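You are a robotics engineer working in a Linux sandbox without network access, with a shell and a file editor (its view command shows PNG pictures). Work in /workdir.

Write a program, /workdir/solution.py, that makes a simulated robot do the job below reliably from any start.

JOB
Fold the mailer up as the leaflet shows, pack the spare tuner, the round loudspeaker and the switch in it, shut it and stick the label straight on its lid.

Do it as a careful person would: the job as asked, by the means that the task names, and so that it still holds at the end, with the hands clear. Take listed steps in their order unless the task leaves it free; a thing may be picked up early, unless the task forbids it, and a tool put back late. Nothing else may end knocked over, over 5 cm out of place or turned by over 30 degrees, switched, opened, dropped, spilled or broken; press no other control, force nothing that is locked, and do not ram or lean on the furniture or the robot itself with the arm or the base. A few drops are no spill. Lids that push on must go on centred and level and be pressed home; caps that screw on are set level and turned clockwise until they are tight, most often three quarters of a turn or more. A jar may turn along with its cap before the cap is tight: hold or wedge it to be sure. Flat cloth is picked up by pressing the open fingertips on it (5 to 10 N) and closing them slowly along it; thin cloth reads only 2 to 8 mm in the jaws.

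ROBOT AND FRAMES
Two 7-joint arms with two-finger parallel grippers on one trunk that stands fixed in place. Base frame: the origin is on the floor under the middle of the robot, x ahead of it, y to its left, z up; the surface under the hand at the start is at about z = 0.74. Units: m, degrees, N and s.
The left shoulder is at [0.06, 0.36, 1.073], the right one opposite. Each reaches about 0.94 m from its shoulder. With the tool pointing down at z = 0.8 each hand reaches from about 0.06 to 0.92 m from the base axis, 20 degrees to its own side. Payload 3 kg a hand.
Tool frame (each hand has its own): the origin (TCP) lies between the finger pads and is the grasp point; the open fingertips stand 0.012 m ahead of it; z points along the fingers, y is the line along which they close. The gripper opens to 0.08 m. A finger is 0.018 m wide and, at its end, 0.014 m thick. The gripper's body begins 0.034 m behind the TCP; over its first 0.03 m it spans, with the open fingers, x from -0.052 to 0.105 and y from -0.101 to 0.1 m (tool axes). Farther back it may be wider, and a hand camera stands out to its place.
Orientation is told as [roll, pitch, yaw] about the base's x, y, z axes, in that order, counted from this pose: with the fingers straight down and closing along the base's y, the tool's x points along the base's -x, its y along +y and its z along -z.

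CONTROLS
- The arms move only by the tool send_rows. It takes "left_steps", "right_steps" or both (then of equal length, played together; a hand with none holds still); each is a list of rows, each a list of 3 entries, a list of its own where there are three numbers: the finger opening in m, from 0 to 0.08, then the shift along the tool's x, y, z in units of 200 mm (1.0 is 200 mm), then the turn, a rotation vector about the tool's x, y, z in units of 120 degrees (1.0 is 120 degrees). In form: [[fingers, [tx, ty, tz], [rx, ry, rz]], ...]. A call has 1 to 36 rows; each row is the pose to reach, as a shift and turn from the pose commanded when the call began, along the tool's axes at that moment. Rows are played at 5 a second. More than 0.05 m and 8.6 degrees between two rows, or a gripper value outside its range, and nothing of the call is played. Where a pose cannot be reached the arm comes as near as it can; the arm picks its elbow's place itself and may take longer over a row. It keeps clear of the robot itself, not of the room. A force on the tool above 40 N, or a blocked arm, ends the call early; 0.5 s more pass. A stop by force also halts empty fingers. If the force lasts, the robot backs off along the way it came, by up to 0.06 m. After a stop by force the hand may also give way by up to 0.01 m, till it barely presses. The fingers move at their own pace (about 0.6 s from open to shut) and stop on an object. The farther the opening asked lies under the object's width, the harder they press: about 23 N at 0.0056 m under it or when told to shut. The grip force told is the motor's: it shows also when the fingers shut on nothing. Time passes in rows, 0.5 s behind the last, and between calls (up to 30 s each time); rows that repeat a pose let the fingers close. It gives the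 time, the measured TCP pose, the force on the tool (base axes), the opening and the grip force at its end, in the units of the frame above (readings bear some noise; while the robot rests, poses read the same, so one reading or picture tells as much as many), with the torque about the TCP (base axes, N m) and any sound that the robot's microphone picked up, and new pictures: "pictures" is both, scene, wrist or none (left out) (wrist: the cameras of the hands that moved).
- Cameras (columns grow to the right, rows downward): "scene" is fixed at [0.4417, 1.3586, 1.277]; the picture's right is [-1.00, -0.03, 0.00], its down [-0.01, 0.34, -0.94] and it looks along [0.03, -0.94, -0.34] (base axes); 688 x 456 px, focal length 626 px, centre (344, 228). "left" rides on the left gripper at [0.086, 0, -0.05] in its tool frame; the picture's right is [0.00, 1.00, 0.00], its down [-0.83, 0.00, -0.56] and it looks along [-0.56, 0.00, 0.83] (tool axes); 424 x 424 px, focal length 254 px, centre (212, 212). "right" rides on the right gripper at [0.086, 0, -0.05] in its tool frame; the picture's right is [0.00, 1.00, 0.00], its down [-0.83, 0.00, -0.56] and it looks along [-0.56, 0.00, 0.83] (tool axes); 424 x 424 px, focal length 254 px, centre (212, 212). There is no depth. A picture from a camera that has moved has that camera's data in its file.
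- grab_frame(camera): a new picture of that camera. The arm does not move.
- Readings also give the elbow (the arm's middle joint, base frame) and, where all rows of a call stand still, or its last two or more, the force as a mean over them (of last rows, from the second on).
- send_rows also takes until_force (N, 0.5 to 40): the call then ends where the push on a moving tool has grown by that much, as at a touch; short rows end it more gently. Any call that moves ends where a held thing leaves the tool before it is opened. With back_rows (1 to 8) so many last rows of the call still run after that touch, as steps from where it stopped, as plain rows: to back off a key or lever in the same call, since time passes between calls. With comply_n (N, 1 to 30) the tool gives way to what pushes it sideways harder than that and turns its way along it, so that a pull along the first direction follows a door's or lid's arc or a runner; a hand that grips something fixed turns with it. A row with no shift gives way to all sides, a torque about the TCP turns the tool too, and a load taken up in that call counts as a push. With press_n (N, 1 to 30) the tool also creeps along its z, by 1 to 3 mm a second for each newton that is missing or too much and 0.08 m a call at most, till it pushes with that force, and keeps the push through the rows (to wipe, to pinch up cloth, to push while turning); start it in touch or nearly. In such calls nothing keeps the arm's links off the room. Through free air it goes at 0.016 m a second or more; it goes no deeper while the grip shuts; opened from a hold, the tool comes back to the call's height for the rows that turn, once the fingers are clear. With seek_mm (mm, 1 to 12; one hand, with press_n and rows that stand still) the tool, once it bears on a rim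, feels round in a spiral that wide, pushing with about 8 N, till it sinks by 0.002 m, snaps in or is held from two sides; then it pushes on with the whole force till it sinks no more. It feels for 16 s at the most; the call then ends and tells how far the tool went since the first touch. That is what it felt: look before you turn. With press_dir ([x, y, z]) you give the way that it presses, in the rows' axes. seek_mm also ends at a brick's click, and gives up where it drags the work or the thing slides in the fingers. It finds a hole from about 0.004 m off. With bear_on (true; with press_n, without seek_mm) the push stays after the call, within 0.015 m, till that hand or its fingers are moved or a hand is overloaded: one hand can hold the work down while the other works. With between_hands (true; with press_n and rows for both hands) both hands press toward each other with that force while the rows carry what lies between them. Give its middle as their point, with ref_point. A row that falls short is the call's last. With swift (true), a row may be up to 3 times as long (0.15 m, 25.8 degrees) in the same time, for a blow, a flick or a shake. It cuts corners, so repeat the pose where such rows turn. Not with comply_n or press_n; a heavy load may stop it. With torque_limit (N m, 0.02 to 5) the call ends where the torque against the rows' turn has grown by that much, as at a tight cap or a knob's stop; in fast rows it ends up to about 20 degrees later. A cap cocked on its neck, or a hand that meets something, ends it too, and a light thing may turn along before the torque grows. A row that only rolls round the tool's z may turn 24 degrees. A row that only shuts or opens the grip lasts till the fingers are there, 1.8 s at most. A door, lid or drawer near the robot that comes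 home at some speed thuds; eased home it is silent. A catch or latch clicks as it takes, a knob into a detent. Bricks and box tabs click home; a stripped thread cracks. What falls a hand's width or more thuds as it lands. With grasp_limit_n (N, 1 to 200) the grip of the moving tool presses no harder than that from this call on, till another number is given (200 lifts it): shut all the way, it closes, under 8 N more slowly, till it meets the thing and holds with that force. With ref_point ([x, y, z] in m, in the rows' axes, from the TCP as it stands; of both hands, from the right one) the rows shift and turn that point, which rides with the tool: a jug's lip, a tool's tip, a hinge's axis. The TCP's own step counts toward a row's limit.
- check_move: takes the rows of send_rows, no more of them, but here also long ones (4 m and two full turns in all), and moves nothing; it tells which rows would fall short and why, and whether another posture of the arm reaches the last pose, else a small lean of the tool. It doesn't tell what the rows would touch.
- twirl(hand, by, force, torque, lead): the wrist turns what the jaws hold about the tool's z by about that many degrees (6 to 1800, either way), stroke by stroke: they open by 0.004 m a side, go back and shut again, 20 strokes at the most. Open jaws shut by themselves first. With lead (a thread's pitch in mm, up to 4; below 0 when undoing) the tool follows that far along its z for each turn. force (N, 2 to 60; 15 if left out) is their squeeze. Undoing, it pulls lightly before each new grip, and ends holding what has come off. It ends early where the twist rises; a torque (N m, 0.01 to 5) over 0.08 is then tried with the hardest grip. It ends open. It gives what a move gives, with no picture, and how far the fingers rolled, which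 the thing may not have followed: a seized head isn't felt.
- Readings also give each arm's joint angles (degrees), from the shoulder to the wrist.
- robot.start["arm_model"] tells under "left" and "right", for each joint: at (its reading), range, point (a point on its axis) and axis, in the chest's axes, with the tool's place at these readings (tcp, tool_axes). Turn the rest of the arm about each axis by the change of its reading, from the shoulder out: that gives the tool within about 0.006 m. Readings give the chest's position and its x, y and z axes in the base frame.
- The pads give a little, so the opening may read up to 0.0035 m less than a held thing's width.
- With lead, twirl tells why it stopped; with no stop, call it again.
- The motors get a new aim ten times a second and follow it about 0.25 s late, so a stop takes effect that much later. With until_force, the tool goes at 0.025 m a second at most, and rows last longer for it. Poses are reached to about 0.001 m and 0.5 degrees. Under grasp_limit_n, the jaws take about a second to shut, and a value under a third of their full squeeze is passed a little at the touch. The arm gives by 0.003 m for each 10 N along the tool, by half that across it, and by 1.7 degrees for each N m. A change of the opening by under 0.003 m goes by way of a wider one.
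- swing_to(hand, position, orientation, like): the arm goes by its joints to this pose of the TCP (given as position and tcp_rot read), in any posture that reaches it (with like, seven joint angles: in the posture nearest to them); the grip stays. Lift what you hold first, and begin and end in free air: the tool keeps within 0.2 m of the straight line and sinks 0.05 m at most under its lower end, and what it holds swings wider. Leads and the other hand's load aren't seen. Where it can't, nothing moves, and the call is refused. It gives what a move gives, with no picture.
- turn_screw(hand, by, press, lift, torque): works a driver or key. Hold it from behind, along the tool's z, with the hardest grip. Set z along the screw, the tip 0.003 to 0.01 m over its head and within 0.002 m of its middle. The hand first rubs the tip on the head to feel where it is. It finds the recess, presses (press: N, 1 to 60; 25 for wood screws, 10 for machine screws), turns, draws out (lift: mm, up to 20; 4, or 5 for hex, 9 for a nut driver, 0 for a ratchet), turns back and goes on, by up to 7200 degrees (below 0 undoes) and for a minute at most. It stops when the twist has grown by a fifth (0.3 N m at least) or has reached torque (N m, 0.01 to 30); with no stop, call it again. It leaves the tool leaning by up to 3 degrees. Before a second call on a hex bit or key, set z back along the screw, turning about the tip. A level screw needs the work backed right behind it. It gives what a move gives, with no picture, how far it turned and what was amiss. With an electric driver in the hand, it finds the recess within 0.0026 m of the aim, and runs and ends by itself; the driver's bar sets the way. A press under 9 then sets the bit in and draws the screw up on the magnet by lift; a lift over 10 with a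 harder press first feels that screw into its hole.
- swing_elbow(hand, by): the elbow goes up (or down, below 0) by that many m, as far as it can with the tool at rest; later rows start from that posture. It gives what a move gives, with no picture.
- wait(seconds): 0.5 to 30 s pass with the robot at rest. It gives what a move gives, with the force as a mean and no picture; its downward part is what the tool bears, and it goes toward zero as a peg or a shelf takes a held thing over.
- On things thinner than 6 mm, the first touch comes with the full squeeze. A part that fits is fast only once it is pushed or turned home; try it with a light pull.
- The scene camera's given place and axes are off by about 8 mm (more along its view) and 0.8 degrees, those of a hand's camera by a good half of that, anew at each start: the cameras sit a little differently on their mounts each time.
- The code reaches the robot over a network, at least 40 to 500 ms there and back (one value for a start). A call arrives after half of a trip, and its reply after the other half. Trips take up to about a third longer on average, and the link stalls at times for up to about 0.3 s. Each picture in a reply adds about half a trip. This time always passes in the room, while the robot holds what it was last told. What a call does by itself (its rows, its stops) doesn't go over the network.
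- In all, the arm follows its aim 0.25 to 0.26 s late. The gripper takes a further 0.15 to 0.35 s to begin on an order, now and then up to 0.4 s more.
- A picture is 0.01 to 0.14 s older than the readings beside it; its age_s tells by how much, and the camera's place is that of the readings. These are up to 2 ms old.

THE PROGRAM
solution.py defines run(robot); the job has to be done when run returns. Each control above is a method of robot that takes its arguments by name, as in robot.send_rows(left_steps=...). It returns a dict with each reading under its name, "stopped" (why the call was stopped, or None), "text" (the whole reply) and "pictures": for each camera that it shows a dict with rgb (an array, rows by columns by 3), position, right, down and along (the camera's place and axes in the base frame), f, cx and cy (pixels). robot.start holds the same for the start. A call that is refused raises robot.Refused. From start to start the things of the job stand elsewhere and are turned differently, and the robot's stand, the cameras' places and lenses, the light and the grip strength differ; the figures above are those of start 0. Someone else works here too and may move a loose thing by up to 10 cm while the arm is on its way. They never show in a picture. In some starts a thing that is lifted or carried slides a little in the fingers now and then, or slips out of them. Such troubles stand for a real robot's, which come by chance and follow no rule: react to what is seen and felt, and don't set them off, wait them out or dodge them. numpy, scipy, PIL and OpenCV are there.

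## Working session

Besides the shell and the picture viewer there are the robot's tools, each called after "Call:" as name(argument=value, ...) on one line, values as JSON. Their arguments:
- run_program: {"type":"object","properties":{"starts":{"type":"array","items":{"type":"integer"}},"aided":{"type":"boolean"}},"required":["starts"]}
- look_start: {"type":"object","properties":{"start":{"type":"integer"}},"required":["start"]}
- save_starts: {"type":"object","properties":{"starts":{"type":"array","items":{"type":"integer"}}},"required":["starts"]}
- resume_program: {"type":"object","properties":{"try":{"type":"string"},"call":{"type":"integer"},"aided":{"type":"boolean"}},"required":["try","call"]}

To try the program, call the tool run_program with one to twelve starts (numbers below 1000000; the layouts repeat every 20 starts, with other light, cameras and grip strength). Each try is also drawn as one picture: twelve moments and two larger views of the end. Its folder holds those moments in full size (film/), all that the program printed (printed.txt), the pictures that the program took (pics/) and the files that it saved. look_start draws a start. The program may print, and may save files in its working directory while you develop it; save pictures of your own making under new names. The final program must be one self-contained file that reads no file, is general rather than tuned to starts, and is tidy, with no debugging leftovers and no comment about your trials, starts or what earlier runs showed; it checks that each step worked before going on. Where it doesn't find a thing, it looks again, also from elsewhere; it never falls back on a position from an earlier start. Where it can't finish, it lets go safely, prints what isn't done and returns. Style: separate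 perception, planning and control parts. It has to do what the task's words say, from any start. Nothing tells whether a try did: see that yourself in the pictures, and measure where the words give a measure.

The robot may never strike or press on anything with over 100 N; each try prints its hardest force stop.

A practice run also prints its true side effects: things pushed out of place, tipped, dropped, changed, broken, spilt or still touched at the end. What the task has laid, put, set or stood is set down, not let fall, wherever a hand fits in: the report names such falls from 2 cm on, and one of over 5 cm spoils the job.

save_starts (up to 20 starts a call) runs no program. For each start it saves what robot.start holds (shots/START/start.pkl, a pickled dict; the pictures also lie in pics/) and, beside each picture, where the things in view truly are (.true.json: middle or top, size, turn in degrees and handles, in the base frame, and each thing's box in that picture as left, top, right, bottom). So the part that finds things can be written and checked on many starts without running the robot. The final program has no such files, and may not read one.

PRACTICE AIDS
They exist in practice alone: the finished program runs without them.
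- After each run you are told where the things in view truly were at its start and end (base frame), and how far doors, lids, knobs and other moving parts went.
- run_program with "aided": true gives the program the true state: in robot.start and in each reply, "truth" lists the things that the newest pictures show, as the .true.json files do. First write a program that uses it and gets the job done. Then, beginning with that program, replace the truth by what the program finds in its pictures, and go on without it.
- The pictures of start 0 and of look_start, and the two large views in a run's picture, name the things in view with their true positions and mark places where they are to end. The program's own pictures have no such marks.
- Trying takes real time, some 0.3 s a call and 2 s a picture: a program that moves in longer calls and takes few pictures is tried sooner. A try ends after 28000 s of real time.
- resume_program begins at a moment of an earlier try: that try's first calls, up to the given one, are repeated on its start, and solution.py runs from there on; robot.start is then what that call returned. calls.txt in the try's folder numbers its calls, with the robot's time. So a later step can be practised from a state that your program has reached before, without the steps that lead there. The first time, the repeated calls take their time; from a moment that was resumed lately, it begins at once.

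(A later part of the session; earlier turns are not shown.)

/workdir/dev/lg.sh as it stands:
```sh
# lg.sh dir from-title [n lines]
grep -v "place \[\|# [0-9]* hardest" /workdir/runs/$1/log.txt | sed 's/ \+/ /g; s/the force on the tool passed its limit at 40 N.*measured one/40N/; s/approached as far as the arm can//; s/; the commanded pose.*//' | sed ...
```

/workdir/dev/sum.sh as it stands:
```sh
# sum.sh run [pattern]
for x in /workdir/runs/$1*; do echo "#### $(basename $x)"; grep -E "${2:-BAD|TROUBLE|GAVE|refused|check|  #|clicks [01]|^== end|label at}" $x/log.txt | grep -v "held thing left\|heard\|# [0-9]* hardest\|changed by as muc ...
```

Call:
run_program(starts=[2,12,16,17], aided=true)

```text
start 2: the program ran to its end; ended at 1701 s after 693 calls; force stops 4, the hardest at 40 N; side effects: none; picture: runs/074_start2/film.png
truly, at the start (base frame, m): mailer middle [0.314, -0.048, 0.741], turned -85.0 degrees; spare tuner middle [0.418, 0.311, 0.753], turned -145.0 degrees; mailer inside top [0.318, -0.048, 0.743], turned -85.0 degrees; round loudspeaker middle [0.481, 0.36, 0.757], turned 125.0 degrees; switch middle [0.546, 0.406, 0.755], turned 125.0 degrees; label middle [0.317, -0.341, 0.815], turned -92.0 degrees; order board middle [0.481, 0.36, 0.743], turned 125.0 degrees; mailer leaflet middle [0.733, -0.134, 0.873], turned -92.0 degrees; mailer right lid wing middle [0.484, -0.135, 0.741], turned to 0.0 degrees (shut 90.0, open 0.0); mailer tuck flap middle [0.549, -0.027, 0.741], turned to -0.0 degrees (shut 90.0, open 0.0); mailer lid middle [0.473, -0.034, 0.741], turned to -0.0 degrees (shut 90.0, open 0.0); mailer right back ear middle [0.403, -0.154, 0.741], turned to 0.0 degrees (shut 90.0, open 0.0); mailer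 back wall middle [0.395, -0.041, 0.741], turned to -0.0 degrees (shut 90.0, open 0.0); mailer left inner wall middle [0.297, 0.133, 0.741], turned to 0.0 degrees (shut 90.0, open 0.0); mailer left lid wing middle [0.465, 0.068, 0.741], turned to 0.0 degrees (shut 90.0, open 0.0); mailer right outer wall middle [0.325, -0.169, 0.741], turned to -0.0 degrees (shut 90.0, open 0.0)
truly, at the end (base frame, m): mailer middle [0.544, 0.149, 0.741], turned -89.0 degrees; label middle [0.541, 0.134, 0.796], turned -89.0 degrees; mailer lid middle [0.545, 0.149, 0.794], turned to 92.0 degrees (shut 90.0, open 0.0); mailer right wall top middle [0.545, 0.059, 0.797], turned to 86.2 degrees (shut 90.0, open 0.0); mailer left wall top middle [0.543, 0.239, 0.796], turned to 91.0 degrees (shut 90.0, open 0.0); mailer back wall middle [0.597, 0.15, 0.769], turned to 90.5 degrees (shut 90.0, open 0.0); mailer right inner wall middle [0.545, 0.063, 0.77], turned to 93.0 degrees (shut 90.0, open 0.0); mailer front wall middle [0.49, 0.148, 0.769], turned to 88.9 degrees (shut 90.0, open 0.0); mailer tuck flap middle [0.494, 0.148, 0.768], turned to 87.4 degrees (shut 90.0, open 0.0); mailer right outer wall middle [0.546, 0.056, 0.769], turned to 89.5 degrees (shut 90.0, open 0.0); mailer left inner wall middle [0.543, 0.235, 0.769], turned to 88.3 degrees (shut 90.0, open 0.0); mailer left outer wall middle [0.543, 0.243, 0.769], turned to 89.5 degrees (shut 90.0, open 0.0); label feeder middle [0.362, -0.343, 0.777], turned -91.0 degrees; mailer leaflet middle [0.736, -0.136, 0.873], turned -93.0 degrees; order board middle [0.481, 0.36, 0.743], turned 125.0 degrees
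truly, parts that move: mailer right lid wing turns from 90 (shut) to 0 (open) degrees: 0 at the start, 0 to 163.4 on the way, 97 at the end; mailer tuck flap turns from 90 (shut) to 0 (open) degrees: -0 at the start, -0 to 112.1 on the way, 87.4 at the end; mailer lid turns from 90 (shut) to 0 (open) degrees: -0 at the start, -1.2 to 92.1 on the way, 92 at the end; mailer right back ear turns from 90 (shut) to 0 (open) degrees: 0 at the start, -1.1 to 160.1 on the way, 89.5 at the end; mailer back wall turns from 90 (shut) to 0 (open) degrees: -0 at the start, -0.1 to 91.4 on the way, 90.5 at the end; mailer left inner wall turns from 90 (shut) to 0 (open) degrees: 0 at the start, 0 to 107.5 on the way, 88.3 at the end; mailer left lid wing turns from 90 (shut) to 0 (open) degrees: 0 at the start, 0 to 163.8 on the way, 94.1 at the end; mailer right outer wall turns from 90 (shut) to 0 (open) degrees: -0 at the start, -0 to 90.6 on the way, 89.5 at the end
start the front crease: not as it should be: front wall
raise the front wall: stopped in row 2 (right hand): the force on the tool passed its limit at 40 N (the readings are from after the stop); the commanded pose is now the measured one
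pack the tuner: the left hand does not hold the tuner

start 12: the program ran to its end; ended at 1789 s after 763 calls; force stops 0; side effects: none; picture: runs/074_start12/film.png
truly, at the start (base frame, m): mailer middle [0.318, -0.031, 0.741], turned -105.0 degrees; spare tuner middle [0.32, 0.278, 0.753], turned -85.0 degrees; mailer inside top [0.321, -0.032, 0.743], turned -105.0 degrees; round loudspeaker middle [0.308, 0.358, 0.757], turned -175.0 degrees; switch middle [0.299, 0.437, 0.755], turned -175.0 degrees; mailer lid middle [0.472, -0.073, 0.741], turned to -0.0 degrees (shut 90.0, open 0.0); mailer left lid wing middle [0.5, 0.025, 0.741], turned to 0.0 degrees (shut 90.0, open 0.0); mailer tuck flap middle [0.546, -0.093, 0.741], turned to -0.0 degrees (shut 90.0, open 0.0); mailer back wall middle [0.396, -0.053, 0.741], turned to -0.0 degrees (shut 90.0, open 0.0); mailer left back ear middle [0.424, 0.057, 0.741], turned to 0.0 degrees (shut 90.0, open 0.0); mailer right lid wing middle [0.447, -0.172, 0.741], turned to 0.0 degrees (shut 90.0, open 0.0); mailer right back ear middle [0.365, -0.162, 0.741], turned to 0.0 degrees (shut 90.0, open 0.0); mailer leaflet middle [0.735, 0.023, 0.873], turned -82.0 degrees; mailer left outer wall middle [0.349, 0.085, 0.741], turned to -0.0 degrees (shut 90.0, open 0.0); mailer left wall top middle [0.357, 0.115, 0.741], turned to 0.0 degrees (shut 90.0, open 0.0); mailer right outer wall middle [0.286, -0.148, 0.741], turned to -0.0 degrees (shut 90.0, open 0.0)
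truly, at the end (base frame, m): mailer middle [0.497, 0.059, 0.741], turned -89.0 degrees; label middle [0.5, 0.046, 0.796], turned -89.0 degrees; mailer lid middle [0.498, 0.059, 0.794], turned to 91.9 degrees (shut 90.0, open 0.0); mailer right wall top middle [0.498, -0.031, 0.797], turned to 84.2 degrees (shut 90.0, open 0.0); mailer left wall top middle [0.496, 0.149, 0.797], turned to 90.2 degrees (shut 90.0, open 0.0); mailer back wall middle [0.55, 0.06, 0.769], turned to 90.7 degrees (shut 90.0, open 0.0); mailer right inner wall middle [0.498, -0.028, 0.77], turned to 95.0 degrees (shut 90.0, open 0.0); mailer front wall middle [0.443, 0.058, 0.769], turned to 89.0 degrees (shut 90.0, open 0.0); mailer tuck flap middle [0.446, 0.058, 0.768], turned to 87.6 degrees (shut 90.0, open 0.0); mailer right outer wall middle [0.498, -0.035, 0.769], turned to 89.5 degrees (shut 90.0, open 0.0); mailer right front ear middle [0.468, -0.032, 0.768], turned to 89.5 degrees (shut 90.0, open 0.0); mailer left inner wall middle [0.496, 0.145, 0.769], turned to 89.1 degrees (shut 90.0, open 0.0); mailer left outer wall middle [0.496, 0.152, 0.769], turned to 89.5 degrees (shut 90.0, open 0.0); mailer left front ear middle [0.465, 0.148, 0.768], turned to 89.5 degrees (shut 90.0, open 0.0); mailer leaflet middle [0.735, 0.023, 0.873], turned -82.0 degrees; label feeder middle [0.372, -0.388, 0.777], turned -106.0 degrees
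truly, parts that move: mailer lid turns from 90 (shut) to 0 (open) degrees: -0 at the start, -3.6 to 91.9 on the way, 91.9 at the end; mailer left lid wing turns from 90 (shut) to 0 (open) degrees: 0 at the start, -0.1 to 163.3 on the way, 96.2 at the end; mailer tuck flap turns from 90 (shut) to 0 (open) degrees: -0 at the start, -0 to 113.5 on the way, 87.6 at the end; mailer back wall turns from 90 (shut) to 0 (open) degrees: -0 at the start, -0.1 to 91.4 on the way, 90.7 at the end; mailer left back ear turns from 90 (shut) to 0 (open) degrees: 0 at the start, -3.6 to 161.3 on the way, 89.6 at the end; mailer right lid wing turns from 90 (shut) to 0 (open) degrees: 0 at the start, 0 to 162.1 on the way, 95.1 at the end; mailer right back ear turns from 90 (shut) to 0 (open) degrees: 0 at the start, -1.2 to 159.1 on the way, 89.4 at the end; mailer left outer wall turns from 90 (shut) to 0 (open) degrees: -0 at the start, -0 to 90.5 on the way, 89.5 at the end
start the front crease: not as it should be: front wall
stick the label on: the right arm finds no way
stick the label on: the label is not to be seen
stick the label on: the fingers missed the label

start 16: the program ran to its end; ended at 1385 s after 612 calls; force stops 3, the hardest at 40 N; side effects: none; picture: runs/074_start16/film.png
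truly, at the start (base frame, m): mailer middle [0.436, -0.097, 0.741], turned -15.0 degrees; spare tuner middle [0.423, 0.311, 0.753], turned -158.0 degrees; mailer inside top [0.437, -0.093, 0.743], turned -15.0 degrees; round loudspeaker middle [0.495, 0.346, 0.757], turned 112.0 degrees; switch middle [0.569, 0.377, 0.755], turned 112.0 degrees; label middle [0.436, -0.42, 0.815], turned -99.0 degrees; mailer right outer wall middle [0.553, -0.127, 0.741], turned to -0.0 degrees (shut 90.0, open 0.0); mailer right wall top middle [0.583, -0.135, 0.741], turned to 0.0 degrees (shut 90.0, open 0.0); mailer right front ear middle [0.525, -0.203, 0.741], turned to -0.0 degrees (shut 90.0, open 0.0); mailer right inner wall middle [0.612, -0.143, 0.741], turned to 0.0 degrees (shut 90.0, open 0.0); mailer right back ear middle [0.566, -0.048, 0.741], turned to 0.0 degrees (shut 90.0, open 0.0); mailer front wall middle [0.415, -0.175, 0.741], turned to 0.0 degrees (shut 90.0, open 0.0); mailer back wall middle [0.456, -0.018, 0.741], turned to -0.0 degrees (shut 90.0, open 0.0); order board middle [0.495, 0.346, 0.743], turned 112.0 degrees; mailer right lid wing middle [0.575, 0.033, 0.741], turned to 0.0 degrees (shut 90.0, open 0.0); mailer tuck flap middle [0.496, 0.132, 0.741], turned to -0.0 degrees (shut 90.0, open 0.0)
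truly, at the end (base frame, m): mailer middle [0.512, 0.046, 0.741], turned -89.0 degrees; spare tuner middle [0.516, 0.09, 0.75], turned -87.0 degrees; mailer inside top [0.516, 0.046, 0.743], turned -89.0 degrees; round loudspeaker middle [0.522, 0.038, 0.754], turned 146.0 degrees; switch middle [0.502, -0.008, 0.752], turned -178.0 degrees; label middle [0.347, -0.537, 0.74], turned 94.0 degrees; mailer right wall top middle [0.514, -0.044, 0.797], turned to 86.2 degrees (shut 90.0, open 0.0); mailer lid middle [0.512, 0.046, 0.794], turned to 91.2 degrees (shut 90.0, open 0.0); mailer right lid wing middle [0.514, -0.034, 0.774], turned to 97.6 degrees (shut 90.0, open 0.0); mailer right inner wall middle [0.514, -0.041, 0.77], turned to 93.0 degrees (shut 90.0, open 0.0); mailer right outer wall middle [0.514, -0.048, 0.769], turned to 89.5 degrees (shut 90.0, open 0.0); mailer back wall middle [0.564, 0.047, 0.769], turned to 91.4 degrees (shut 90.0, open 0.0); order board middle [0.495, 0.346, 0.743], turned 112.0 degrees; mailer front wall middle [0.458, 0.044, 0.769], turned to 89.0 degrees (shut 90.0, open 0.0); mailer tuck flap middle [0.461, 0.045, 0.768], turned to 88.4 degrees (shut 90.0, open 0.0); mailer left wall top middle [0.51, 0.136, 0.797], turned to 89.5 degrees (shut 90.0, open 0.0)
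truly, parts that move: mailer right outer wall turns from 90 (shut) to 0 (open) degrees: -0 at the start, -0 to 90.5 on the way, 89.5 at the end; mailer right wall top turns from 90 (shut) to 0 (open) degrees: 0 at the start, 0 to 88.5 on the way, 86.2 at the end; mailer right front ear turns from 90 (shut) to 0 (open) degrees: -0 at the start, -8.5 to 159.9 on the way, 89.5 at the end; mailer right inner wall turns from 90 (shut) to 0 (open) degrees: 0 at the start, 0 to 113 on the way, 93 at the end; mailer right back ear turns from 90 (shut) to 0 (open) degrees: 0 at the start, -1.2 to 161.2 on the way, 89.5 at the end; mailer front wall turns from 90 (shut) to 0 (open) degrees: 0 at the start, 0 to 140.4 on the way, 89 at the end; mailer back wall turns from 90 (shut) to 0 (open) degrees: -0 at the start, -0.1 to 91.4 on the way, 91.4 at the end; mailer right lid wing turns from 90 (shut) to 0 (open) degrees: 0 at the start, 0 to 166.1 on the way, 97.6 at the end
stick the label on: the right arm finds no way
stick the label on: the label is not to be seen
stick the label on: the label is not to be seen
stick the label on: the label is not to be seen

start 17: the program ran to its end; ended at 1591 s after 654 calls; force stops 0; side effects: switch was let fall 2 cm into its place; picture: runs/074_start17/film.png
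truly, at the start (base frame, m): mailer middle [0.504, -0.006, 0.741], turned 58.0 degrees; spare tuner middle [0.444, 0.332, 0.753], turned -115.0 degrees; mailer inside top [0.5, -0.004, 0.743], turned 58.0 degrees; round loudspeaker middle [0.474, 0.406, 0.757], turned 155.0 degrees; switch middle [0.508, 0.479, 0.755], turned 155.0 degrees; label middle [0.366, -0.391, 0.815], turned -97.0 degrees; mailer leaflet middle [0.769, -0.082, 0.873], turned -102.0 degrees; mailer left front ear middle [0.511, -0.144, 0.741], turned to -0.0 degrees (shut 90.0, open 0.0); mailer front wall middle [0.572, -0.049, 0.741], turned to 0.0 degrees (shut 90.0, open 0.0); order board middle [0.474, 0.406, 0.743], turned 155.0 degrees; mailer left outer wall middle [0.439, -0.108, 0.741], turned to -0.0 degrees (shut 90.0, open 0.0); mailer left wall top middle [0.423, -0.135, 0.741], turned to 0.0 degrees (shut 90.0, open 0.0); mailer left inner wall middle [0.406, -0.16, 0.741], turned to 0.0 degrees (shut 90.0, open 0.0); mailer right front ear middle [0.631, 0.047, 0.741], turned to -0.0 degrees (shut 90.0, open 0.0); mailer left back ear middle [0.376, -0.059, 0.741], turned to 0.0 degrees (shut 90.0, open 0.0); mailer back wall middle [0.435, 0.037, 0.741], turned to -0.0 degrees (shut 90.0, open 0.0)
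truly, at the end (base frame, m): mailer middle [0.573, -0.001, 0.741], turned -109.0 degrees; label middle [0.562, -0.011, 0.796], turned -109.0 degrees; mailer lid middle [0.574, -0.001, 0.794], turned to 91.4 degrees (shut 90.0, open 0.0); mailer right wall top middle [0.544, -0.086, 0.797], turned to 85.4 degrees (shut 90.0, open 0.0); mailer left wall top middle [0.603, 0.084, 0.796], turned to 90.7 degrees (shut 90.0, open 0.0); mailer back wall middle [0.623, -0.018, 0.769], turned to 91.2 degrees (shut 90.0, open 0.0); mailer right lid wing middle [0.548, -0.077, 0.774], turned to 95.3 degrees (shut 90.0, open 0.0); mailer front wall middle [0.522, 0.017, 0.769], turned to 88.9 degrees (shut 90.0, open 0.0); mailer tuck flap middle [0.525, 0.016, 0.768], turned to 88.1 degrees (shut 90.0, open 0.0); mailer right inner wall middle [0.545, -0.082, 0.77], turned to 93.8 degrees (shut 90.0, open 0.0); mailer right outer wall middle [0.543, -0.089, 0.769], turned to 89.5 degrees (shut 90.0, open 0.0); mailer left inner wall middle [0.602, 0.081, 0.769], turned to 88.6 degrees (shut 90.0, open 0.0); mailer left outer wall middle [0.604, 0.088, 0.769], turned to 89.5 degrees (shut 90.0, open 0.0); mailer leaflet middle [0.77, -0.082, 0.873], turned -102.0 degrees; order board middle [0.474, 0.406, 0.743], turned 155.0 degrees
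truly, parts that move: mailer left front ear turns from 90 (shut) to 0 (open) degrees: -0 at the start, -8.8 to 162.6 on the way, 89.5 at the end; mailer front wall turns from 90 (shut) to 0 (open) degrees: 0 at the start, 0 to 140.6 on the way, 88.9 at the end; mailer left outer wall turns from 90 (shut) to 0 (open) degrees: -0 at the start, -0 to 90.5 on the way, 89.5 at the end; mailer left wall top turns from 90 (shut) to 0 (open) degrees: 0 at the start, -0.2 to 99.2 on the way, 90.7 at the end; mailer left inner wall turns from 90 (shut) to 0 (open) degrees: 0 at the start, 0 to 100.2 on the way, 88.6 at the end; mailer right front ear turns from 90 (shut) to 0 (open) degrees: -0 at the start, -0.9 to 161.5 on the way, 89.5 at the end; mailer left back ear turns from 90 (shut) to 0 (open) degrees: 0 at the start, -3.9 to 160 on the way, 89.5 at the end; mailer back wall turns from 90 (shut) to 0 (open) degrees: -0 at the start, -0 to 91.4 on the way, 91.2 at the end
start the front crease: not as it should be: front wall
```

```bash
cd /workdir && N=16 sh dev/sum.sh 074
```

```text
#### 074_start12
 check left left hand would fall short: row 6, 9, 10, 11 (row 6: joint 4 at its end (1 is at the shoulder); short by 0.038 m and 0.0 degrees; another posture of the arm r
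 check left left hand would fall short: row 6, 9, 10, 11 (row 6: the arm would meet the robot's body; short by 0.033 m and 0.0 degrees; another posture of the arm reaches
 refused right it found no way there; nothing moved
 refused right it found no way there; nothing moved
 refused right it found no way there; nothing moved
 refused right it found no way there; nothing moved
TROUBLE the right arm finds no way [ -6.6 -35. 0.4 154.5 0.4 60.6 -0.4] [ 22.5 34.4 59.7 67.6 -80. 144. -15.6]
TROUBLE the label is not to be seen [ -6.6 -35. 0.4 154.5 0.4 60.6 -0.4] [ 4.5 -54.4 -1.8 150.3 -11.5 84.7 -85.4]
TROUBLE the fingers missed the label [ -6.6 -35.1 0.4 154.5 0.4 60.6 -0.4] [-31.4 -0.3 -7.7 164.7 46.5 53.7 -37.3]
 refused right it found no way there; nothing moved
 label at [-2.6 2.1 0. ] 0.3
 label at [-2.6 2.1 0. ] 0.3
 label at [-1.9 3.2 0. ] 0.4
== end call 763 clock 1788.4
#### 074_start16
 # 40 stopped in row 2 (left hand): 40N
 # 41 stopped in row 6 (left hand): 40N
 # 43 stopped in row 3 (left hand): 40N
 refused right it found no way there; nothing moved
 refused right it found no way there; nothing moved
 refused right it found no way there; nothing moved
 refused right it found no way there; nothing moved
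TROUBLE the right arm finds no way [ -4.1 -32.2 0.3 152.6 0.1 59.6 0. ] [ 23.7 22.4 48. 80.1 -76.2 131.6 -20.3]
TROUBLE the label is not to be seen [ -4.1 -32.2 0.3 152.5 0.1 59.6 0. ] [ -6.3 -32.8 0.2 137.7 -10.1 74.2 -93.6]
TROUBLE the label is not to be seen [ -4.1 -32.2 0.3 152.5 0.1 59.6 0. ] [ -6.4 -32.8 0.4 137.7 -10.3 74.2 -93.4]
TROUBLE the label is not to be seen [ -4.1 -32.2 0.3 152.5 0.1 59.6 0. ] [ -6.3 -32.8 0.3 137.7 -10.2 74.3 -93.1]
GAVE UP four attempts failed
#### 074_start17
 check left left hand would fall short: row 21, 22, 23, 24, 25, 26, 27, 28, 29, 30 (row 21: joint 7 at its end (1 is at the shoulder); short by 0.002 m and 95.0 degrees; 
 check left left hand would fall short: row 21, 22, 23, 24, 25, 26, 27, 28, 29, 30 (row 21: joint 7 at its end (1 is at the shoulder); short by 0.002 m and 95.0 degrees; 
 refused left it found no way there; nothing moved
 label at [-1.1 -7.4 0. ] -0.2
 label at [-1.1 -7.4 0. ] -0.2
 label at [-1.8 -6.3 0. ] -0.2
== end call 654 clock 1590.3
#### 074_start2
 # 38 stopped in row 5 (right hand): 40N
 # 41 stopped in row 4 (right hand): 40N
 refused left it found no way there; nothing moved
 # 73 stopped in row 5 (right hand): 40N
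 # 106 stopped in row 2 (right hand): 40N
TROUBLE stopped in row 2 (right hand): 40N [-16.8 46.7 67.8 145.6 -76.4 44. -63.5] [ -22.2 53.4 54.6 124.3 -60.7 45.6 -107.4]
TROUBLE the left hand does not hold the tuner [-81.3 51.3 65.2 153.7 -91.4 45.3 9.4] [ 0.4 -35.3 0.7 154.8 0.3 60.4 -0.2]
 refused left it found no way there; nothing moved
 label at [ 0.1 -4.4 0. ] 1.0
 label at [ 0.3 -4.6 0. ] 0.9
 label at [ 1.3 -2.6 0. ] 0.9
== end call 693 clock 1700.5
```

```bash
cd /workdir && W=190 sh dev/lg.sh 074_start12 'stick the' 60 | grep -v "split\|refused"; echo; W=190 sh dev/lg.sh 074_start16 'stick the' 20| grep -v "split\|refused"; cat /tmp/a.py | head -30
```

```text
== stick the label on call 560 clock 1258.7
 label grips [(10.5, 'right', 56, 62), (11.6, 'left', 56, 62), (14.9, 'left', 56, 50), (20.2, 'left', 46, 30), (20.4, 'left', 37, 30)]
 posture right [-53. 40. 90. 129. -75. 123. 11.] strain 2.4 [0.4 0.1 0. 0.4 0. 0. 0. 1.1 0.3 0. ]
 # 572 stopped in row 4 (right hand): the held thing left the tool
[574] 1296.0 gripped [ -4.9 -21. 10.5] F[ 0.5 2.3 10.6] g4.5 label [0.6 0.2 8. ] 1 tilt 0 [0.815, 0.831]
[576] 1298.4 pull [ -4.1 -22.8 14.7] F[ -0. 5.9 -13.8] g0.5 label [ 1.5 -2.7 10. ] 1 tilt 0 [0.816, 0.835]
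[590] 1371.1 waited [ -4.7 -23.7 17.7] F[ 0. -0. 0.1] g0.5 label [ 1.5 -2.7 12. ] 1 tilt 8 [0.815, 0.838]
[592] 1375.3 up [ -4.9 -23.7 67.8] F[1.1 0.6 0.6] g0.5 label [ 1.1 -4.9 50. ] -0 tilt 36 [0.842, 0.889]
 posture right [ 25. 50. 55. 81. -74. 133. 12.] strain 4.7 [0. 0. 1.6 0. 0. 0.9 1.6 0. 0.2 0. ]
TROUBLE the right arm finds no way [ -6.6 -35. 0.4 154.5 0.4 60.6 -0.4] [ 22.5 34.4 59.7 67.6 -80. 144. -15.6]
[609] LOCATED 0.97 d(-0.3,-1.7,0.3) 
TROUBLE the label is not to be seen [ -6.6 -35. 0.4 154.5 0.4 60.6 -0.4] [ 4.5 -54.4 -1.8 150.3 -11.5 84.7 -85.4]
[625] LOCATED 0.95 d(-0.1,-1.3,0.2) 
 label grips [(10.8, 'right', 56, -30), (12.6, 'right', 46, -30), (17.4, 'right', 56, -50), (22.5, 'right', 37, -30), (32.7, 'right', 56, -62)]
 posture right [-22. -11. 10. 142. 52. 66. 2.] strain 3.9 [1.4 0. 0. 0.2 0.3 0. 0. 2. 0. 0. ]
[638] 1453.0 gripped [ 2.4 -23. 9.6] F[-0.1 -0. 0.1] g0.0 label [ 0.1 15.3 6. ] 4 tilt 19 [0.805, 0.837]
[640] 1455.4 pull [ 2.2 -24.6 19.4] F[-0.1 -0.1 -0.1] g0.0 label [-0.7 15.9 0. ] 2 tilt 0 [0.815, 0.816]
TROUBLE the fingers missed the label [ -6.6 -35.1 0.4 154.5 0.4 60.6 -0.4] [-31.4 -0.3 -7.7 164.7 46.5 53.7 -37.3]
[650] LOCATED 0.96 d(-0.3,-1.6,0.3) 
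 label grips [(9.4, 'right', 56, -30), (10.1, 'right', 46, -30), (11.4, 'right', 56, -50), (15.1, 'right', 37, -30), (16.4, 'right', 56, -62)]
 posture right [-22. -11. 10. 141. 51. 67. 1.] strain 2.5 [1.1 0. 0. 0.1 0.1 0. 0. 1.2 0. 0. ]
 # 662 stopped in row 3 (right hand): the held thing left the tool
[664] 1507.0 gripped [ 3.5 -23.6 13.8] F[-3.7 2.4 17.4] g5.0 label [0.4 2.3 7. ] 0 tilt 0 [0.815, 0.829]
[666] 1509.3 pull [ 3.2 -22.9 19.7] F[ 0.7 10.9 -1.7] g0.1 label [-0.3 1.6 9. ] 0 tilt 0 [0.815, 0.834]
[696] 1671.4 waited [ 3.3 -25.7 20.1] F[0.2 0. 1.5] g0.1 label [-1.4 -1.4 9. ] 0 tilt 0 [0.815, 0.834]
[698] 1675.5 up [ 3.2 -25.1 70.2] F[-0.4 0.6 0.3] g0.1 label [-1. -5.6 42. ] 0 tilt 52 [0.83, 0.884]
 posture right [ -48. 23. 91. 135. -134. 24. -130.] strain 7.3 [4.2 0.2 0. 0. 0. 0.1 0. 0. 2.5 0. ]
[707] 1694.5 laid [ 2.1 -28.2 22.7] F[ 0.2 -0.1 -0.2] g0.1 label [-2.6 2.2 11.5] 1 tilt 10 [0.797, 0.817]
[713] pressed l:[13.7 19.6 72.4] F[-1.8 -2.8 8.7] g14.1 | d(-0.3,-1.4,0.6) z-0 bw=91 fw=89 liw=89 llw=96 lwt=90 l=91 riw=95 rlw=95 row=90 rwt=84 tf=88
[715] 1713.0 off [ 2.2 -53.8 42.3] F[-0.1 0. 0.1] g6.8 label [-2.6 1.2 1.5] 1 tilt 3 [0.796, 0.798]
 label at [-2.6 2.1 0. ] 0.3
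== press the label down call 726 clock 1733.5
 label at [-2.6 2.1 0. ] 0.3
[734] pressed l:[12.4 23. 69.8] F[-3.1 -2.9 9.4] g0.0 | d(-0.3,-1.2,0.7) z-0 bw=91 fw=89 lfe=90 liw=89 llw=96 low=90 lwt=90 l=91 rfe=90 riw=95 row=90 rwt=84 tf=88
[736] pressed l:[-14.3 23.2 69.6] F[-3.7 -1.4 9.1] g0.0 | d(-0.0,-1.2,0.6) z-0 bw=91 fw=89 lfe=90 liw=89 llw=96 low=90 lwt=90 l=91 rfe=90 riw=95 row=90 rwt=84 tf=88
[738] pressed l:[38.9 23.6 69.7] F[-2.3 -3. 9.3] g0.0 | d(0.0,-1.2,0.7) z0 bw=91 fw=89 lfe=90 liw=89 llw=96 low=90 lwt=90 l=91 rfe=90 riw=95 row=90 rwt=84 tf=88
[741] pressed l:[12.4 2.1 69.1] F[-3.3 -3.8 11.7] g0.0 | d(0.3,-1.1,0.7) z-0 bw=91 fw=89 lfe=90 liw=89 llw=96 low=90 lwt=90 l=91 rfe=90 riw=95 row=90 rwt=84 tf=88
[744] pressed l:[-13.6 2.2 69. ] F[-3. -4.4 11.9] g0.0 | d(0.4,-0.9,0.5) z-0 bw=91 fw=89 lfe=90 liw=89 llw=96 low=90 lwt=90 l=92 rfe=90 riw=95 row=90 rwt=84 tf=88
[747] pressed l:[37.8 2.3 68.8] F[-2.8 -1.7 9.3] g0.0 | d(0.4,-0.9,0.6) z-0 bw=91 fw=89 lfe=90 liw=89 llw=96 low=90 lwt=90 l=92 rfe=90 riw=95 row=90 rwt=84 tf=88
[750] pressed l:[12.5 -18.9 67.8] F[-3.4 -4.3 12.2] g0.0 | d(0.4,-0.8,0.6) z-0 bw=91 fw=89 lfe=90 liw=89 llw=96 low=90 lwt=90 l=92 rfe=90 riw=95 row=90 rwt=84 tf=88
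[753] pressed l:[-13.4 -19. 67.9] F[-2.7 -3.2 10.3] g0.0 | d(0.4,-0.9,0.6) z-0 bw=91 fw=89 lfe=90 liw=89 llw=96 low=90 lwt=90 l=92 rfe=90 riw=95 row=90 rwt=84 tf=88
[756] pressed l:[38.3 -18.9 67.7] F[-2.7 -3.2 9.5] g0.0 | d(0.4,-0.9,0.6) z-0 bw=91 fw=89 lfe=90 liw=89 llw=96 low=90 lwt=90 l=92 rfe=90 riw=95 row=90 rwt=84 tf=88
[757] 1782.0 dabbed [ 23.6 -19. 48.1] F[-0.6 -0.1 -0.7] g0.0 label [-1.6 2.2 0.5] 1 tilt 3 [0.794, 0.798]
 label at [-1.9 3.2 0. ] 0.4
== end call 763 clock 1788.4

== stick the label on call 523 clock 1210.3
 label grips [(8.4, 'right', 56, 62), (10.2, 'right', 56, -62), (10.3, 'right', 54, 0.1), (10.5, 'right', 54, -0.1), (11.2, 'right', 56, -50)]
[536] 1241.2 gripped [ -5.7 -20.7 10.8] F[ 0.7 -0.5 14.7] g2.9 label [ 0.2 -1. 9. ] -1 tilt 0 [0.815, 0.832]
[538] 1243.7 pull [ -4.3 -21.7 13.1] F[ -0. 6.5 -13.7] g1.0 label [ 1.5 -2.9 10. ] 0 tilt 0 [0.815, 0.835]
[545] 1278.2 waited [ -5. -23.3 17.1] F[-0.1 0. -0. ] g0.6 label [ 0.5 -3. 11. ] 0 tilt 9 [0.815, 0.838]
[547] 1282.6 up [ -5.1 -24.1 68.5] F[-0.7 -0.1 -0.3] g0.6 label [-0. -6.1 51. ] 0 tilt 38 [0.842, 0.89]
 posture right [ 22. 49. 55. 84. -76. 130. 10.] strain 4.0 [0. 0. 1.4 0. 0. 0.8 1.2 0. 0.2 0. ]
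TROUBLE the right arm finds no way [ -4.1 -32.2 0.3 152.6 0.1 59.6 0. ] [ 23.7 22.4 48. 80.1 -76.2 131.6 -20.3]
[564] LOCATED 0.95 d(-0.0,-1.2,-0.1) 
TROUBLE the label is not to be seen [ -4.1 -32.2 0.3 152.5 0.1 59.6 0. ] [ -6.3 -32.8 0.2 137.7 -10.1 74.2 -93.6]
[580] LOCATED 0.96 d(0.0,-1.0,-0.2) 
TROUBLE the label is not to be seen [ -4.1 -32.2 0.3 152.5 0.1 59.6 0. ] [ -6.4 -32.8 0.4 137.7 -10.3 74.2 -93.4]
[596] LOCATED 0.95 d(-0.1,-1.3,0.0) 
import pickle,json,re,numpy as np
G={}; exec(open('/workdir/solution.py').read(),G); globals().update(G)
def setup(s,run,title):
    st=pickle.load(open(f'shots/{s}/start.pkl','rb'))
    class Fake: start=st
    m=[json.loads(l) for l in open(f'runs/{run}_start{s}/marks.txt') if title in json.loads(l)['name']][0]
    job=Job(Fake()); job.room.wall_y=m['wall']; job.furnish(Frame(*m['board']),Frame(*m['label']),Frame(*m['leaflet']),m['edge']); job.box=Frame(*m['box']); job.angles=m['angles']; return job
def troubles(s,run):
    return [[np.array(x.split(),float) for x in re.findall(r'\[([-\d. ]+)\]',l)] for l in open(f'runs/{run}_start{s}/log.txt') if l.startswith('TROUBLE')]
if __name__=='__main__':
    job=setup(2,'072','front')
    for l,r in troubles(2,'072'):
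        a,b=job.models['left'].outline(l),job.models['right'].outline(r)
        g=np.linalg.norm(a[0][:,None]-b[0],axis=2)-BALLS-BALLS[:,None]; print(gap_between(a,b),np.unravel_index(g.argmin(),g.shape),g.min())
    job=setup(4,'072','close the right'); T=troubles(4,'072'); print(job.room.wall_y, job.label.origin, job.room.leaflet.origin,job.room.leaflet.yaw)
    o=job.models['right'].outline(T[1][1])[0]; print(np.c_[o,job.room.clearance(o)-BALLS].round()[:10])
    L=[json.loads(l) for l in open('runs/072_start4/looks.txt')]; print([l['true'] for l in L if l['call'] in (229,463)])
    o=job.models['left'].outline(T[2][0])[0]; print(job.models['left'].forward(T[2][0][None])[0][0,7], posture_of(job.models['left'].forward(T[2][0][None])[2][0]), gap_between(o[None],job.models['right'].outline(T[2][1]),True),(job.room.clearance(o)-BALLS).round())
```

```bash
cd /workdir && for s in 2 12 17 16; do echo "### $s"; W=150 sh dev/lg.sh 074_start$s 'start the front' 70 | sed '/== raise the front/,$d' | grep -v "posture\|edge" | cut -c1-150; done; W=170 sh dev/lg.sh 074_start17 'pack the switch' 12
```

```text
### 2
== start the front crease call 26 clock 39.3
 lifter [(8.1, 'right', 7), (8.5, 'right', 5), (8.8, 'left', 7), (9.0, 'right', 9)]
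[34] pressed r:[6. 33.7 17.5] F[4.8 -5.4 24.6] g79.5 | d(0.5,-0.1,0.2) z-0 
 # 38 stopped in row 5 (right hand): 40N
 # 41 stopped in row 4 (right hand): 40N
[46] prised l:[-40.4 -86.9 51.2] F[0.1 0.1 -0.9] g0.0 | d(-0.6,10.0,-1.9) z-0 fw=4
[47] released l:[-40.7 -110.6 30.4] F[-0.9 0.1 0.1] g0.0 | d(-0.6,9.9,-1.8) z-0 fw=4
 refused left it found no way there; nothing moved
 split left 3
[61] LOCATED 0.99 d(0.2,0.0,0.2) fw=4/5
 lifter [(8.0, 'right', 7), (8.3, 'right', 3), (8.4, 'right', 5), (8.6, 'left', 7)]
[70] pressed r:[-27.4 31.1 16.8] F[5.2 -4.6 22.2] g80.2 | d(0.2,0.2,0.2) z-0 fw=4
 # 73 stopped in row 5 (right hand): 40N
[78] prised l:[-55.7 -93. 49.7] F[-4.5 -5.5 0.3] g0.0 | d(-0.6,6.6,-0.7) z-0 fw=48
[79] released l:[-54.8 -115.5 29.6] F[-0.4 -0.3 0.6] g0.0 | d(-0.6,6.5,-0.6) z-0 fw=21
[91] LOCATED 0.99 d(0.4,-0.1,0.1) fw=21/22
### 12
== start the front crease call 27 clock 35.4
 lifter [(6.2, 'right', 3), (7.6, 'right', 1), (8.2, 'right', 5), (8.2, 'right', 6)]
[35] pressed r:[-27.8 30.8 17. ] F[4. -1.5 24.3] g79.7 | d(-0.3,-0.7,0.4) z-0 
[41] prised l:[-55. -95. 51.2] F[-0.1 0.1 -0.9] g0.0 | d(-0.9,3.1,-0.2) z-0 fw=7
[42] released l:[-55.3 -120.3 30.2] F[0.5 -0.7 0.1] g0.0 | d(-0.9,3.1,-0.1) z-0 fw=7
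[54] LOCATED 0.98 d(-0.0,-0.9,0.5) fw=7/8
 lifter [(4.7, 'right', 3), (6.7, 'right', 5), (7.1, 'right', 7), (7.4, 'right', 9)]
[63] pressed r:[9.8 30.8 17. ] F[6.3 -3.4 26.1] g80.0 | d(0.0,-1.0,0.5) z-0 fw=7
[70] prised l:[-40.1 -95.1 49.6] F[-1.5 -3.6 -2.4] g0.0 | d(-0.4,4.2,0.0) z0 fw=50
[71] released l:[-39.9 -117.8 30.8] F[0.2 0.6 -0.7] g0.0 | d(-0.3,4.0,0.1) z-0 fw=22
[83] LOCATED 0.98 d(-0.0,-1.1,0.4) fw=22/23
### 17
== start the front crease call 26 clock 40.9
 lifter [(1.5, 'left', 5), (2.1, 'left', 3), (2.5, 'left', 9), (2.9, 'left', 4)]
[35] pressed l:[10.5 31. 17. ] F[3.7 3.5 23.5] g79.9 | d(0.5,-0.3,-0.3) z-0 
[41] prised r:[-39.5 -95.2 50. ] F[0.3 -0.1 -0.3] g0.1 | d(-0.0,1.1,-0.9) z-0 
[42] released r:[-40.2 -120.2 31.1] F[0.6 0.1 0.2] g0.1 | d(-0.2,1.0,-0.8) z-0 
[52] LOCATED 0.98 d(0.7,0.0,-0.3) fw=1/0
 lifter [(1.5, 'left', 5), (1.9, 'left', 3), (2.5, 'left', 9), (2.8, 'left', 4)]
[60] pressed l:[-26.2 30.1 17. ] F[4.4 2.2 23.3] g80.0 | d(0.3,-0.2,-0.3) z-0 
[68] prised r:[-56.3 -98.8 51.9] F[0.7 -11. 6.2] g0.1 | d(-0.8,1.8,-0.7) z-0 fw=43
[69] released r:[-55.4 -119.4 30.7] F[-0.5 0.8 0.2] g0.1 | d(-0.7,1.7,-0.7) z-0 fw=17
[79] LOCATED 0.97 d(0.4,-0.2,-0.4) fw=17/17
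### 16
== start the front crease call 27 clock 41.0
 lifter [(0.7, 'left', 0), (1.1, 'left', 2), (1.5, 'left', 1), (2.0, 'left', 6)]
[36] pressed l:[14.1 29.5 17. ] F[-5.7 2.1 21.3] g80.0 | d(-0.6,-0.2,-0.4) z-0 
 # 40 stopped in row 2 (left hand): 40N
 # 41 stopped in row 6 (left hand): 40N
 # 43 stopped in row 3 (left hand): 40N
[48] prised r:[28. -93.8 51.9] F[0.4 -9.5 3.8] g0.0 | d(1.0,7.9,0.1) z-0 fw=43
[49] released r:[27.9 -115.2 31.8] F[0.4 0.8 0.3] g0.0 | d(1.2,7.7,0.1) z-0 fw=16
[59] LOCATED 0.97 d(-0.3,-0.2,-0.3) fw=16/15
== pack the switch call 406 clock 1007.6
 lever 2.28 0.80
 part grips [(0.6, 'left', 1), (0.7, 'left', 0)]
 seen switch [-7.9 0.5 0. ] -0.1
[423] held l:[-490.8 24.4 23.5] F[-0.1 -0. 0.1] g21.2 | d(-3.2,-0.4,-1.8) z-0 low=90 rfe=90 riw=92 row=90 rwt=87
 # 425 stopped in row 2 (left hand): the force on the tool changed by as much as was asked
[425] down l:[47.1 -6.5 42.8] F[0.1 -0. 0.2] g21.2 | d(-3.3,-0.5,-1.8) z-0 bw=88 fw=90 liw=87 rbe=89 rfe=90 riw=92 row=90 rwt=87
 lies switch [ 53.7 -14.8 3. ] -91
 lies_at [0.15, 0.79, 0.83]
== fold the left wing call 431 clock 1052.8
 posture right [ 76. -19. -42. 146. -44. 37. 65.] strain 2.7 [0.1 0.3 0. 0. 0. 0. 1. 0. 0.1 0. ]
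[437] gripped r:[90.1 -28.5 41.1] F[0. 0.4 0.3] g9.4 | d(0.5,-1.9,-0.9) z-0 bw=88 fw=90 liw=87 rbe=90 rfe=90 riw=93 row=90 rwt=87
```

```bash
cd /workdir && for s in 074_start2 074_start12 074_start17 074_start16 073_start4 073_start6 073_start7 073_start2; do echo "### $s"; W=150 sh dev/lg.sh $s 'start the front' 70 | sed '/== raise the front/,$d' | grep "edge\|prised\|stopped in" | sed 's/ g0.[01] | / /; s/z-*0//; s/stopped in row.*/JOLT/' | cut -c1-90; done | head -80; grep -h "seen switch" runs/07[234]*/log.txt | tr -s ' ' | tr '\n' ';'
```

```text
### 074_start2
[36] edge l:[-40.3 -116.8 13.7] F[0.2 -4.6 0. ] d(0.3,0.5,0.1)  
[37] edge l:[-40.9 -115.6 13.3] F[-1. -8.4 1. ] d(-0.3,1.6,0.0)  
 # 38 JOLT
[39] edge l:[-40.2 -111.9 13.3] F[-1.5 -10.4 1.3] d(-0.5,4.8,-0.6)  
[40] edge l:[-41.1 -110.6 13.1] F[-2.3 -15. 2.5] d(-0.8,5.8,-1.1)  
 # 41 JOLT
[42] edge l:[-40.8 -107. 13.8] F[-1.2 -10.3 -0.1] d(-0.4,9.0,-1.3)  
[43] edge l:[-42. -105.6 13.6] F[-1.7 -15.2 0.8] d(-0.5,9.9,-1.8)  
[44] edge l:[-42.1 -105.5 13.6] F[-2.4 -15. -0.1] d(-0.5,10.0,-1.7)  
[45] edge l:[-42.6 -104.7 13.6] F[-3.7 -17.1 0.6] d(-0.6,10.7,-1.9)  
[46] prised l:[-40.4 -86.9 51.2] F[0.1 0.1 -0.9] d(-0.6,10.0,-1.9)  fw=4
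[72] edge l:[-55.4 -116.9 13.2] F[-0.9 -4.5 0.6] d(0.2,0.2,0.2)  fw=4
 # 73 JOLT
[74] edge l:[-55.5 -113.7 13.3] F[-1.4 -3.3 0.5] d(-0.3,3.2,-0.1)  fw=5
[75] edge l:[-55.4 -112.7 13.7] F[-2.7 -10.4 1.4] d(-0.5,4.0,-0.1)  fw=5
[76] edge l:[-56.1 -110.6 12.4] F[-2.5 -14.2 1.6] d(-0.5,5.8,-0.5)  fw=4
[77] edge l:[-56.6 -110. 12.4] F[-2. -16.9 2.2] d(-0.5,6.5,-0.6)  fw=4
[78] prised l:[-55.7 -93. 49.7] F[-4.5 -5.5 0.3] d(-0.6,6.6,-0.7)  fw=48
### 074_start12
[37] edge l:[-55.5 -118.2 13.5] F[-0.3 -8.5 1.9] d(-0.3,-0.4,0.4)  
[38] edge l:[-56.1 -117. 13.5] F[-1.7 -12.7 2.9] d(-0.6,0.5,0.3)  
[39] edge l:[-56.4 -115.3 13.2] F[-2.2 -14.5 3.5] d(-0.7,1.7,0.0)  
[40] edge l:[-56.7 -114.5 13.1] F[-1.7 -16.8 4.4] d(-0.7,2.7,0.0)  
[41] prised l:[-55. -95. 51.2] F[-0.1 0.1 -0.9] d(-0.9,3.1,-0.2)  fw=7
[65] edge l:[-40.1 -117.6 13.8] F[-0.4 -5.9 0.4] d(-0.1,-0.7,0.4)  fw=7
[66] edge l:[-40.8 -116.2 14.3] F[-3.3 -11.1 0.7] d(-0.3,0.9,0.3)  fw=8
[67] edge l:[-40.6 -114.2 14.3] F[-4.8 -14.1 1.3] d(-0.5,2.5,0.2)  fw=8
[68] edge l:[-40.5 -113.3 14.3] F[-5.2 -15.8 1.8] d(-0.4,3.5,0.1)  fw=8
[69] edge l:[-40.7 -112.8 14. ] F[-5.1 -16.8 1.4] d(-0.4,3.9,0.1)  fw=8
[70] prised l:[-40.1 -95.1 49.6] F[-1.5 -3.6 -2.4] d(-0.4,4.2,0.0)  fw=50
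### 074_start17
[37] edge r:[-40. -117.1 14.9] F[-0.4 -4.8 0.1] d(0.4,-0.3,-0.3)  
[38] edge r:[-40.6 -117. 14.9] F[-0.6 -9.8 -0.2] d(0.3,0.2,-0.5)  
[39] edge r:[-41.7 -115.7 15.2] F[-3. -15.7 0.5] d(0.1,0.7,-0.6)  
[40] edge r:[-42. -115.4 15.2] F[-2.8 -16.2 0.4] d(0.1,1.1,-0.9)  
[41] prised r:[-39.5 -95.2 50. ] F[0.3 -0.1 -0.3] d(-0.0,1.1,-0.9)  
[62] edge r:[-55.4 -116.8 14.6] F[-0.2 -4.7 0.6] d(0.3,-0.2,-0.3)  
[63] edge r:[-55.7 -116.6 14.5] F[-0.3 -10.3 0.3] d(0.2,-0.2,-0.4)  
[64] edge r:[-56.5 -115.5 14.6] F[-1.3 -14.4 0.5] d(-0.2,0.7,-0.5)  
[65] edge r:[-57.2 -115. 14.8] F[-1.6 -15.9 0.4] d(-0.3,1.1,-0.7)  
[66] edge r:[-57.2 -114.9 14.8] F[-1.6 -15.9 0.7] d(-0.3,1.1,-0.7)  
[67] edge r:[-57.5 -114.6 15. ] F[-2.4 -17.8 0.5] d(-0.7,1.7,-0.7)  
[68] prised r:[-56.3 -98.8 51.9] F[0.7 -11. 6.2] d(-0.8,1.8,-0.7)  fw=43
### 074_start16
[38] edge r:[27.2 -117.5 13.2] F[0.9 -6.3 0.3] d(-0.5,-0.2,-0.4)  
[39] edge r:[27.3 -116.6 13.1] F[1.7 -11.9 1.6] d(-0.1,0.4,-0.3)  
 # 40 JOLT
 # 41 JOLT
[42] edge r:[28.6 -113.8 13.8] F[0.5 -12.1 -0.4] d(1.1,3.4,-0.2)  
 # 43 JOLT
[44] edge r:[28.4 -110.7 13.6] F[2.3 -13.3 0.5] d(1.2,6.1,0.2)  
[45] edge r:[28. -110.4 13.4] F[3.1 -15.2 1.2] d(1.0,6.8,0.1)  
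[46] edge r:[28.1 -110. 13.5] F[0.9 -14.5 0.3] d(0.9,7.2,0.1)  
[47] edge r:[28. -109.9 13.4] F[1.7 -18.1 1.7] d(1.0,7.2,0.1)  
[48] prised r:[28. -93.8 51.9] F[0.4 -9.5 3.8] d(1.0,7.9,0.1)  fw=43
### 073_start4
[38] edge r:[-40.2 -116.8 13.3] F[-0.7 -3.3 0. ] d(1.2,0.3,-0.4)  
[39] edge r:[-40.3 -115.1 13.5] F[0.3 -6.9 0.6] d(1.5,1.5,-0.7)  
 # 40 JOLT
[41] edge r:[-40.3 -113.2 12.9] F[1.1 -11.3 1.3] d(2.4,3.4,-0.9)  
[42] edge r:[-41. -111.9 12.8] F[-0.2 -14.1 1.1] d(2.5,4.4,-1.1)  
[43] edge r:[-40.9 -111.2 13.1] F[0.3 -15. 0.9] d(2.4,5.1,-1.2)  
[44] edge r:[-40.8 -110.7 13.1] F[-1. -16.3 0.8] d(2.5,5.5,-1.3)  
[45] prised r:[-40.6 -89.8 48.9] F[0. 0.7 1. ] d(2.7,6.2,-1.4)  fw=14
### 073_start6
[37] edge l:[-28. -116.9 15. ] F[0.4 -5.8 0.3] d(-0.2,0.3,0.3)  
 # 38 JOLT
[39] edge l:[-27.7 -114.9 13.2] F[0.4 -6.2 -0.2] d(-0.8,2.2,0.3)  
[40] edge l:[-27.7 -113.5 13.2] F[-2.7 -14.5 2.1] d(-1.0,3.7,0.4)  
[41] edge l:[-27.9 -112.9 13.1] F[-1.3 -15.7 2. ] d(-1.2,4.4,0.4)  
[42] edge l:[-28.5 -111.6 13.2] F[-2.4 -16.9 0.2] d(-1.4,5.7,0.3)  
[43] prised l:[-27.6 -93.2 51.7] F[-0.4 -0.3 -0.2] d(-1.4,5.6,0.3)  
[67] edge l:[28.1 -116.9 14.4] F[-1.1 -5.7 0.4] d(-0.1,0.1,0.5)  
[68] edge l:[28.2 -115.4 14.2] F[-0.7 -10.6 0.9] d(-0.3,1.1,0.8)  
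[69] edge l:[28.6 -113.7 12.4] F[-1.7 -15. 1.1] d(-0.4,3.0,1.1)  
[70] edge l:[28.7 -113.3 12.7] F[-2.1 -16.5 0.5] d(-0.5,3.2,1.0)  
[71] prised l:[28.4 -98.4 51.4] F[-1. -9.2 2.2] d(-0.6,3.5,0.9)  fw=42
### 073_start7
[38] edge r:[-27. -115.1 15.4] F[-0.6 -1.2 2.2] d(0.0,-1.3,-0.4)  
 seen switch [-9. -0.1 0. ] -1.3; seen switch [-8.8 -0.2 0. ] -0.7; seen switch [-9.9 0.1 0. ] 0.3; seen switch [-9.7 -0.5 0. ] 0.6; seen switch [-10.5 0.1 0. ] -0.4; seen switch [-7.6 -0.4 0. ] 0.1; seen switch [-10.2 -0.2 0. ] 0.0; seen switch [-8.5 -0.1 0. ] -0.7; seen switch [-9.5 0.2 0. ] 0.7; seen switch [-8.2 0.3 0. ] 0.0; seen switch [-8.7 -0. 0. ] 0.3; seen switch [-7.9 0.5 0. ] -0.1; seen switch [-7.6 -0.3 0. ] -0.7;
```

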